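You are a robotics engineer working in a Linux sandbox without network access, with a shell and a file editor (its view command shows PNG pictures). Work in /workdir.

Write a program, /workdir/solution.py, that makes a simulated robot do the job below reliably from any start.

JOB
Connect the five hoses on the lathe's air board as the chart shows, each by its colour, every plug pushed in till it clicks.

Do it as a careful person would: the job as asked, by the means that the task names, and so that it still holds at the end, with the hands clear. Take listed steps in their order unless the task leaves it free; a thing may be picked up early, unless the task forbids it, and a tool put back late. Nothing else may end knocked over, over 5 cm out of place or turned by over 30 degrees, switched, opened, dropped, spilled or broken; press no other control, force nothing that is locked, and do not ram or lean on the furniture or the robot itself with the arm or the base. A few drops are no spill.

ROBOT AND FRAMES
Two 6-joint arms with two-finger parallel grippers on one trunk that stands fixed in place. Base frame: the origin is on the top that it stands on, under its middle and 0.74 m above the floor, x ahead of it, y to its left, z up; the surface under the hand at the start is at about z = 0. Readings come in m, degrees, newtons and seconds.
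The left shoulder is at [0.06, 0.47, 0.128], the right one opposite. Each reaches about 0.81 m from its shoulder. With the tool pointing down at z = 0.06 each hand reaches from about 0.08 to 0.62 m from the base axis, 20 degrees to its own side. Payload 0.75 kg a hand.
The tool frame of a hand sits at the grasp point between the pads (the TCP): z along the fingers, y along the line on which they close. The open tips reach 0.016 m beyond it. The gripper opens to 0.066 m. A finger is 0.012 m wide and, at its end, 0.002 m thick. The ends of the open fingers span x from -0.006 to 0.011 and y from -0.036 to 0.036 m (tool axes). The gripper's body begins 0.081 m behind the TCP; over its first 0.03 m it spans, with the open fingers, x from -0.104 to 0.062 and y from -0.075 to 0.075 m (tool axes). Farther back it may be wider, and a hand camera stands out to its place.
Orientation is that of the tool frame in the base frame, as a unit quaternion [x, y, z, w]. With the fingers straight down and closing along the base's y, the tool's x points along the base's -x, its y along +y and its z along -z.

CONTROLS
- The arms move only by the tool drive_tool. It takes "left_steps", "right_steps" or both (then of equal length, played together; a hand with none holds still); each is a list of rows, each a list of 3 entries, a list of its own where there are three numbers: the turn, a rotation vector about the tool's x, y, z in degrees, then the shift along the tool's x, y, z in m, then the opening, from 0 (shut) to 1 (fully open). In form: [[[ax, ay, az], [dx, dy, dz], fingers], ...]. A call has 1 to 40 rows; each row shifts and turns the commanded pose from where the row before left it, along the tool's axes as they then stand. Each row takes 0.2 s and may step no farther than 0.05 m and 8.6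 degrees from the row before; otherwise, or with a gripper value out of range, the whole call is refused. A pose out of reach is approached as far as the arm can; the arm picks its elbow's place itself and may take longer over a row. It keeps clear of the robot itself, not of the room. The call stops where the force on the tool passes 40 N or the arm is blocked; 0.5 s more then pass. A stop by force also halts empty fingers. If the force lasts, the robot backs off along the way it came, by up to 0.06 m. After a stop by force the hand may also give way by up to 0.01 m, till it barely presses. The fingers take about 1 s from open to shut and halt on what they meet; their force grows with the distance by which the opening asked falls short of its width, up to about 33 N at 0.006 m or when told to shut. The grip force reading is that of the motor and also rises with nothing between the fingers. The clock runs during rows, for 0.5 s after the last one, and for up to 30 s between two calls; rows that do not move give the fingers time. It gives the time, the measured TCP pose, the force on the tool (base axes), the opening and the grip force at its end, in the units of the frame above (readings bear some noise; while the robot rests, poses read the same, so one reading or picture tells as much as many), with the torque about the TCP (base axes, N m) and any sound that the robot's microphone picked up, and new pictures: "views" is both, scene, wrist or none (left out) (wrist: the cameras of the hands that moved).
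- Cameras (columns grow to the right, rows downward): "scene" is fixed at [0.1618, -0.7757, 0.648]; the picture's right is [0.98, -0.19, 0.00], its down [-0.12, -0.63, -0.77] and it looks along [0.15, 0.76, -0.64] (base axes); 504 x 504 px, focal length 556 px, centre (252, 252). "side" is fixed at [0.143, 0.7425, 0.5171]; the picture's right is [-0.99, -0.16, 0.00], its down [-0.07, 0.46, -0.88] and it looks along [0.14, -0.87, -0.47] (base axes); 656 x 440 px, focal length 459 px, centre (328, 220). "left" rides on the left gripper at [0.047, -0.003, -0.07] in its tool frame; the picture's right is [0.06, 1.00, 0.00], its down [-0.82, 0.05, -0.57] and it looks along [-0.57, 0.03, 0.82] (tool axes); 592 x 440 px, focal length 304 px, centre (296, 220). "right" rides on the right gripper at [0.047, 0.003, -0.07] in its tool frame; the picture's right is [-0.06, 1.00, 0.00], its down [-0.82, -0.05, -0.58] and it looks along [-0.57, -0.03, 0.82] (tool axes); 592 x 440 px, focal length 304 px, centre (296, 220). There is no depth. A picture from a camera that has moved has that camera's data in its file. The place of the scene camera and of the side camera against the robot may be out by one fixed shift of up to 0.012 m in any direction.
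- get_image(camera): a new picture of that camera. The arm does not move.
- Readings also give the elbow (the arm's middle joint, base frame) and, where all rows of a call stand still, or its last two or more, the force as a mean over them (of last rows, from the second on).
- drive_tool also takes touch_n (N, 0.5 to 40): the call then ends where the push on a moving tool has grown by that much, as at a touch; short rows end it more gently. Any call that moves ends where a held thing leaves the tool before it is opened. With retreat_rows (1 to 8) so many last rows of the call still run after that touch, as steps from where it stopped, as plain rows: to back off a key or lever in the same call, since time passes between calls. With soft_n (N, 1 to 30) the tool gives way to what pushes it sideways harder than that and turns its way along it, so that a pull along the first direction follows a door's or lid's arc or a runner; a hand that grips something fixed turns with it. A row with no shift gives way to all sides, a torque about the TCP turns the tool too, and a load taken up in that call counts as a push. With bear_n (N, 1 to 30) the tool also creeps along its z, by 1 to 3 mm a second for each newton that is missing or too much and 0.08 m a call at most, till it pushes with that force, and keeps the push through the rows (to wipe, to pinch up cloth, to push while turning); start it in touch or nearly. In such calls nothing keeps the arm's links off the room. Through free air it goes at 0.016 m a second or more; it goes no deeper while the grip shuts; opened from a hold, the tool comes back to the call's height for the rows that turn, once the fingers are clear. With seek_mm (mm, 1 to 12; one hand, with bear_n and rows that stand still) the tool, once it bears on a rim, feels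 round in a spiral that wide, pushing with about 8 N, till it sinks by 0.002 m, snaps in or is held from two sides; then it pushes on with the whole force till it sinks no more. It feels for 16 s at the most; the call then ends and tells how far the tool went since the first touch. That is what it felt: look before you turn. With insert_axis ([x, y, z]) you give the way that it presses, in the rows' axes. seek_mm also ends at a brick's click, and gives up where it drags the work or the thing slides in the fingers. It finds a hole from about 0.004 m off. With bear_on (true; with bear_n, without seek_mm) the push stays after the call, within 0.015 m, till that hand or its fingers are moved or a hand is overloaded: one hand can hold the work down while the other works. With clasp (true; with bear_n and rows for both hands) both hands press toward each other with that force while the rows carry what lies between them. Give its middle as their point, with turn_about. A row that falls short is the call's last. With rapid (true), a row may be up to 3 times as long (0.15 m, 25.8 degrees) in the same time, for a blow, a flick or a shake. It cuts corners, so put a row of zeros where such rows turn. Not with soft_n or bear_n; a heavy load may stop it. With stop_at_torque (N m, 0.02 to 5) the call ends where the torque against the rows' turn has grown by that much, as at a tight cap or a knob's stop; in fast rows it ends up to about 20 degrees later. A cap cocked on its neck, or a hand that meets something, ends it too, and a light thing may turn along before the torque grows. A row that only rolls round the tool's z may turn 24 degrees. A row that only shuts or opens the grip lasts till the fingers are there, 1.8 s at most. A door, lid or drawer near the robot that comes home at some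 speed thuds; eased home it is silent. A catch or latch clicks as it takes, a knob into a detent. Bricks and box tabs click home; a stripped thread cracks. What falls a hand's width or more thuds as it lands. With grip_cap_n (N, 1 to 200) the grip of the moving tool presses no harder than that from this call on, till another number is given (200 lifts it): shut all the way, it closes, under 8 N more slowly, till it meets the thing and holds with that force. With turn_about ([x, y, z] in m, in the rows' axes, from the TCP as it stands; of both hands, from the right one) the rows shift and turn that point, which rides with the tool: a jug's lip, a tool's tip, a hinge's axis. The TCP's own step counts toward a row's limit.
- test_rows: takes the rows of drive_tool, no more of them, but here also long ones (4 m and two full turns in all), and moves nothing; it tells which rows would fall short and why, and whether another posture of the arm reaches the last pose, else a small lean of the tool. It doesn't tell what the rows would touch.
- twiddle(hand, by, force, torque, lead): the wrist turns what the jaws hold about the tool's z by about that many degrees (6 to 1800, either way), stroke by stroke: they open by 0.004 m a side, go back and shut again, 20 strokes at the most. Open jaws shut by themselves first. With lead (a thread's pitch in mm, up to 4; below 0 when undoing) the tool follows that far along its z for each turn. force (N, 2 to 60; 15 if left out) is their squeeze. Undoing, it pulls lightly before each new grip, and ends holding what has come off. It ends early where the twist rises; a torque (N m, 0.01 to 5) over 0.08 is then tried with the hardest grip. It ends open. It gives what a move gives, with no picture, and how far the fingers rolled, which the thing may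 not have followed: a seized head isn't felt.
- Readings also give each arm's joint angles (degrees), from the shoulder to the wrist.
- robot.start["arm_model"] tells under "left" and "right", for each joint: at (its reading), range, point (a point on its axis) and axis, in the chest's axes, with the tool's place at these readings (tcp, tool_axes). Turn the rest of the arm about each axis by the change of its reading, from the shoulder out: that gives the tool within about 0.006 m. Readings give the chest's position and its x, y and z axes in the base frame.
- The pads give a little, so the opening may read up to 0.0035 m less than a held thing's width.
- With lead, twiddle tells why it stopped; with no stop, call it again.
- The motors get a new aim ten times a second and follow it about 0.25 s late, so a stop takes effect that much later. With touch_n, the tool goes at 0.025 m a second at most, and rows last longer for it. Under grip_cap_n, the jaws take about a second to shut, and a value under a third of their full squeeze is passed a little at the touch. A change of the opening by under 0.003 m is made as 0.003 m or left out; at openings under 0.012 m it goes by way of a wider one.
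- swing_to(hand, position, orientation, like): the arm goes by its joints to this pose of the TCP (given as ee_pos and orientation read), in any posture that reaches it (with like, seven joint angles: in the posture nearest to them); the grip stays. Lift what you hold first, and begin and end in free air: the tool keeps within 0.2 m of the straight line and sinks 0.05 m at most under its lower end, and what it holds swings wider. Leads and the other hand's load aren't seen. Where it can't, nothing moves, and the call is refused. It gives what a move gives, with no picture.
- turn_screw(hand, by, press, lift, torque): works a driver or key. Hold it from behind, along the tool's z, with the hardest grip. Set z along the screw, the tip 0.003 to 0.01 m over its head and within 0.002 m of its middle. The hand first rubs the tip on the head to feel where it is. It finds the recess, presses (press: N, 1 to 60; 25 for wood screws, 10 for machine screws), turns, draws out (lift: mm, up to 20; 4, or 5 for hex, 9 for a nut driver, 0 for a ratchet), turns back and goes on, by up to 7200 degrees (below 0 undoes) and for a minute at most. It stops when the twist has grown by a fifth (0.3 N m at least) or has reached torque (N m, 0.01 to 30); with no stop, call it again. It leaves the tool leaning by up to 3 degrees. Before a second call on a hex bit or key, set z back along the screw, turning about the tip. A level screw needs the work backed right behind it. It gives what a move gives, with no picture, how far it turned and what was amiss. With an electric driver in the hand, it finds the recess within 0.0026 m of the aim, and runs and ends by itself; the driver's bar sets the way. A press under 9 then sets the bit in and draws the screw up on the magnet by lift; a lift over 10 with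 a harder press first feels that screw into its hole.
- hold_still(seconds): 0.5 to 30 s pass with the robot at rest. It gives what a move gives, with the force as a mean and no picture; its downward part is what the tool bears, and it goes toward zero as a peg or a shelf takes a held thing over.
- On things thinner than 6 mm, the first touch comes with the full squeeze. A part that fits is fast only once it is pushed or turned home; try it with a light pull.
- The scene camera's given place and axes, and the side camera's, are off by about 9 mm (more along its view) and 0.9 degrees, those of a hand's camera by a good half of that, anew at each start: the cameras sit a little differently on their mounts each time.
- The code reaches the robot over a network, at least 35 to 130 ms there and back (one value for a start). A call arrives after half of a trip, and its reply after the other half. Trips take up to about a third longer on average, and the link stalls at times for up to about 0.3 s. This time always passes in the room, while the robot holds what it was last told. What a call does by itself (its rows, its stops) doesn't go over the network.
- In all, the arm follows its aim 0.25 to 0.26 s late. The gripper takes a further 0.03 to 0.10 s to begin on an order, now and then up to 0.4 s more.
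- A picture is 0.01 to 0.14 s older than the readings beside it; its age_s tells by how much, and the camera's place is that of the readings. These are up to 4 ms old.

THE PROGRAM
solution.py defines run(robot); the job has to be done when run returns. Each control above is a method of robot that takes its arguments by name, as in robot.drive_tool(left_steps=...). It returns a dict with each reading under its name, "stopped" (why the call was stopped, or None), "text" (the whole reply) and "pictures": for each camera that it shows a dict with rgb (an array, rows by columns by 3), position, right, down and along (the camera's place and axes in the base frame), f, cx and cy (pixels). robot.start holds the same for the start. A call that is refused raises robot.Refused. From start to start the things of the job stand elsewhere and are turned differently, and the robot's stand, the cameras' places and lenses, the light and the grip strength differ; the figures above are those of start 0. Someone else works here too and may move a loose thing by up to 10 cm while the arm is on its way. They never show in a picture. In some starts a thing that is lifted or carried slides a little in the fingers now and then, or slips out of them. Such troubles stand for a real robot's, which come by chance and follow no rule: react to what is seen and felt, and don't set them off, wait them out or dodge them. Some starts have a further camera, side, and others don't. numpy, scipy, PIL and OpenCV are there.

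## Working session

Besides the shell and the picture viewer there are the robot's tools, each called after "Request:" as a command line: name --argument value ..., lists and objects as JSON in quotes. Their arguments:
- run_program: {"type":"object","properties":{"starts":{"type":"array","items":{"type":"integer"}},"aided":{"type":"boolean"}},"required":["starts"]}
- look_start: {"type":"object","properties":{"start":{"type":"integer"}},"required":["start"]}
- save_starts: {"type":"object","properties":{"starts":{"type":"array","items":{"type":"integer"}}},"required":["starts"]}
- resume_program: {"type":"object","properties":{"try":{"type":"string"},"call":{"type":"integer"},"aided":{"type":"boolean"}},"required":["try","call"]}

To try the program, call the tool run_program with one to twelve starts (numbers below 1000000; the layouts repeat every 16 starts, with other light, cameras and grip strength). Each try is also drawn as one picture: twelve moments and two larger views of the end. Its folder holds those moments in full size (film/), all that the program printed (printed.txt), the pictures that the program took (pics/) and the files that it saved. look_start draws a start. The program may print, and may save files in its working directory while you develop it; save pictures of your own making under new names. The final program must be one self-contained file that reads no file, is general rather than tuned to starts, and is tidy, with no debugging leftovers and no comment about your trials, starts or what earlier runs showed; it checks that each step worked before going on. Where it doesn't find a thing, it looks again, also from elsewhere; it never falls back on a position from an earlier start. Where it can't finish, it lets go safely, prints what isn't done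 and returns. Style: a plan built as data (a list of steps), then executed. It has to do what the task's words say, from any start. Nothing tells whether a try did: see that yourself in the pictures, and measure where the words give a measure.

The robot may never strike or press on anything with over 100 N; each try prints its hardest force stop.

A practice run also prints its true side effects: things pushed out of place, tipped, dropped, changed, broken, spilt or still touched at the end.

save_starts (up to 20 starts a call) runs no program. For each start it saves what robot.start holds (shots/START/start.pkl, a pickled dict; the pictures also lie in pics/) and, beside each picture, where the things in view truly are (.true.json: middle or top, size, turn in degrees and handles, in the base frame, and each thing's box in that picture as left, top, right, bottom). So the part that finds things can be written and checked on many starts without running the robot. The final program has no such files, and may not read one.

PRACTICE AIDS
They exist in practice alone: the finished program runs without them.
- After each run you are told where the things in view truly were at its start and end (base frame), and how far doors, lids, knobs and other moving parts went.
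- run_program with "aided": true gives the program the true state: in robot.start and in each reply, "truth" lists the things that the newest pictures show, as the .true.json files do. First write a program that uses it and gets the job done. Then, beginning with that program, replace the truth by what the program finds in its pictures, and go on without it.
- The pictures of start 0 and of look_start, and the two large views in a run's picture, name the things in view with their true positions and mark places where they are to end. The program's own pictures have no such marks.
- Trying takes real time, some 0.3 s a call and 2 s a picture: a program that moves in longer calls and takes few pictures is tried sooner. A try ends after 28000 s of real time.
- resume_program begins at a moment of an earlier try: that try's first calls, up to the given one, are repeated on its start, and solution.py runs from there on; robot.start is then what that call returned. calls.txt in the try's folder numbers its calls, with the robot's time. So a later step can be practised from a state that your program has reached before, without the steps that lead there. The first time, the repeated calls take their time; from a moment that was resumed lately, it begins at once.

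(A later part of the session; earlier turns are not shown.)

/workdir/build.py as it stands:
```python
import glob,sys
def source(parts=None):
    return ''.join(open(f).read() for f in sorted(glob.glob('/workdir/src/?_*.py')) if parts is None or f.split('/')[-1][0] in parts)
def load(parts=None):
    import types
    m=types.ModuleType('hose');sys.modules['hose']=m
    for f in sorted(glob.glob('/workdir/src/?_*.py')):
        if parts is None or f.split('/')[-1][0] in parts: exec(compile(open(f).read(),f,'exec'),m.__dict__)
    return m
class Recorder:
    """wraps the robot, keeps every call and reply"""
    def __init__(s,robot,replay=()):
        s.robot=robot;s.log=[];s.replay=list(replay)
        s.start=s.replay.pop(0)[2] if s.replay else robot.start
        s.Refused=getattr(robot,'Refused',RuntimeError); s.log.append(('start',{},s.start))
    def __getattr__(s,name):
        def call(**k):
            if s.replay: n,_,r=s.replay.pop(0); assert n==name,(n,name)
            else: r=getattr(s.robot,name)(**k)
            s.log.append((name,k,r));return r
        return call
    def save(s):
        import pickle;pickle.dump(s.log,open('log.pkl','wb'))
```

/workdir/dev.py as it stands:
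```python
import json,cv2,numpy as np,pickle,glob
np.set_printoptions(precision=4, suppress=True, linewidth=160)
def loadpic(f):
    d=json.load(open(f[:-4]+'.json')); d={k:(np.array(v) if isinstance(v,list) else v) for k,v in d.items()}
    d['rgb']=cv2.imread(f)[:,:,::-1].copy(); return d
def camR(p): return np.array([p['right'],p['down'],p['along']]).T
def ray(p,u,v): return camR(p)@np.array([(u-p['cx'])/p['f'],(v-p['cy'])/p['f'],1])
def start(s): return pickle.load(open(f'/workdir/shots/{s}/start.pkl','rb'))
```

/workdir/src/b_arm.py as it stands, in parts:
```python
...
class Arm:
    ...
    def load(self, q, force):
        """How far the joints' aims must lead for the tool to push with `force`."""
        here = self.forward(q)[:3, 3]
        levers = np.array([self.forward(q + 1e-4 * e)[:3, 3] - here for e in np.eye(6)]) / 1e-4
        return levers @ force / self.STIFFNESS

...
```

View /workdir/v/t.png

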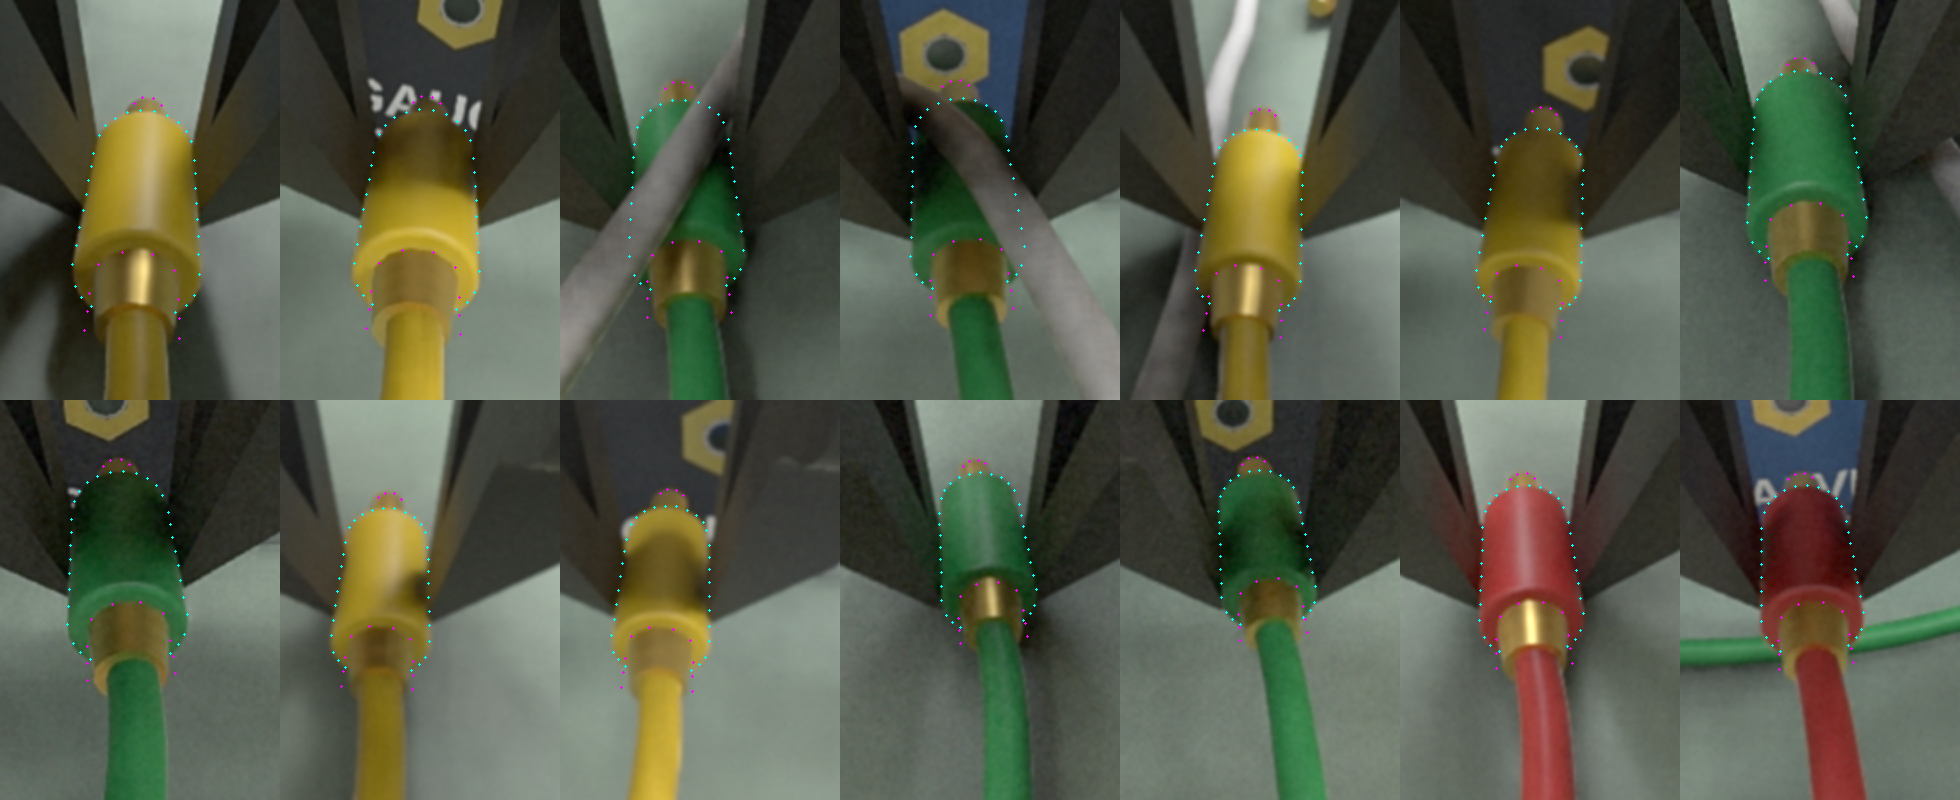

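```bash
cd /workdir; cat > z.py <<'E'
from dev import *
L=pickle.load(open('runs/012_start20/log.pkl','rb'))
for i in(5,6,9):
    r=L[i][2];print(i,len(L[i][1]['left_steps']),r['text'][:900]);print([k for k in r])
E
python3 z.py; grep -l test_rows runs/*/solution.py exp*.py; grep -rh -A6 -i "test_rows\|fall short" runs/*/printed.txt | head -20 | cut -c1-400
```

```text
5 15 t: 12.1
left_ee_pos: [0.1856, -0.0818, 0.1461]
left_orientation: [0.71, 0.705, 0.01, 0.009]
left_force: [-1.4, 7.5, 0.2]
left_torque: [-0.32, -0.08, 0.04]
left_finger_gap: 0.0399
left_finger_force: 0.0
left_joint angles: [77.7, 56.3, 0.0, 14.1, -1.6, 109.4, -13.3]
left_elbow: [0.1199, 0.194, 0.2451]
right_ee_pos: [0.2487, -0.4201, 0.252]
right_orientation: [-0.002, 1.0, 0.009, 0.005]
right_force: [1.9, -0.2, -4.0]
right_torque: [-0.03, -0.17, 0.0]
right_finger_gap: 0.0659
right_finger_force: 0.0
right_joint angles: [14.0, -31.4, 0.0, 114.4, 0.8, 96.2, 13.8]
right_elbow: [-0.0417, -0.4951, 0.415]
left joints allow a turn about the tool's z of: [40.0, -70.0]
chest position: [0.0001, -0.0002, 0.1279]
chest axes: [[1.0, 0.0, 0.0], [0.0, 1.0, 0.0], [0.0, 0.0, 1.0]]
['stopped', 'text', 't', 'left_ee_pos', 'left_orientation', 'left_force', 'left_torque', 'left_finger_gap', 'left_finger_force', 'left_joint angles', 'left_elbow', 'right_ee_pos', 'right_orientation', 'right_force', 'right_torque', 'right_finger_gap', 'right_finger_force', 'right_joint angles', 'right_elbow', "left joints allow a turn about the tool's z of", 'chest position', 'chest axes', 'truth', 'pictures']
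6 3 t: 13.4
left_ee_pos: [0.1887, -0.1324, 0.0947]
left_orientation: [0.712, 0.697, -0.062, 0.059]
left_force: [-1.0, 4.5, 1.8]
left_torque: [0.36, 0.06, -0.01]
left_finger_gap: 0.0399
left_finger_force: 0.0
left_joint angles: [77.1, 62.4, 0.0, 12.7, 2.5, 95.5, -13.7]
left_elbow: [0.125, 0.1838, 0.214]
right_ee_pos: [0.2487, -0.4201, 0.2523]
right_orientation: [-0.002, 1.0, 0.009, 0.006]
right_force: [1.7, 1.1, -3.5]
right_torque: [-0.01, -0.15, -0.02]
right_finger_gap: 0.0659
right_finger_force: 0.1
right_joint angles: [14.0, -31.4, 0.0, 114.3, 0.8, 96.2, 13.8]
right_elbow: [-0.0417, -0.4951, 0.415]
left joints allow a turn about the tool's z of: [160.0, -180.0]
chest position: [0.0001, -0.0002, 0.1279]
chest axes: [[1.0, 0.0, 0.0], [0.0, 1.0, 0.0], [0.0, 0.0, 1.0]]
['stopped', 'text', 't', 'left_ee_pos', 'left_orientation', 'left_force', 'left_torque', 'left_finger_gap', 'left_finger_force', 'left_joint angles', 'left_elbow', 'right_ee_pos', 'right_orientation', 'right_force', 'right_torque', 'right_finger_gap', 'right_finger_force', 'right_joint angles', 'right_elbow', "left joints allow a turn about the tool's z of", 'chest position', 'chest axes', 'truth', 'pictures']
9 5 t: 17.8
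left_ee_pos: [0.1869, -0.1362, 0.0235]
left_orientation: [0.702, 0.689, -0.127, 0.132]
left_force: [0.6, -3.7, 4.9]
left_torque: [0.38, 0.08, -0.04]
left_finger_gap: 0.0399
left_finger_force: 0.1
left_joint angles: [76.7, 46.9, 0.0, 58.4, 5.6, 54.2, -16.9]
left_elbow: [0.1201, 0.2171, 0.289]
right_ee_pos: [0.2487, -0.4202, 0.2531]
right_orientation: [-0.002, 1.0, 0.009, 0.007]
right_force: [1.7, -0.7, -1.8]
right_torque: [-0.03, -0.13, -0.01]
right_finger_gap: 0.0659
right_finger_force: 0.1
right_joint angles: [14.0, -31.5, 0.0, 114.2, 0.8, 96.3, 13.8]
right_elbow: [-0.043, -0.496, 0.4151]
left joints allow a turn about the tool's z of: [150.0, -190.0]
chest position: [0.0001, -0.0002, 0.1279]
chest axes: [[1.0, 0.0, 0.0], [0.0, 1.0, 0.0], [0.0, 0.0, 1.0]]
['stopped', 'text', 't', 'left_ee_pos', 'left_orientation', 'left_force', 'left_torque', 'left_finger_gap', 'left_finger_force', 'left_joint angles', 'left_elbow', 'right_ee_pos', 'right_orientation', 'right_force', 'right_torque', 'right_finger_gap', 'right_finger_force', 'right_joint angles', 'right_elbow', "left joints allow a turn about the tool's z of", 'chest position', 'chest axes', 'truth', 'pictures']
runs/002_start0/solution.py
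{'stopped': None, 'text': 'right hand would fall short: row 1 (row 1: joint 6 at its end (1 is at the shoulder); short by 0.001 m and 73.0 degrees; another posture of the arm reaches the last pose)', 'right hand would fall short': 'row 1 (row 1: joint 6 at its end (1 is at the shoulder); short by 0.001 m and 73.0 degrees; another posture of the arm reaches the last pose)', 'truth': [{'name': 'blue
```

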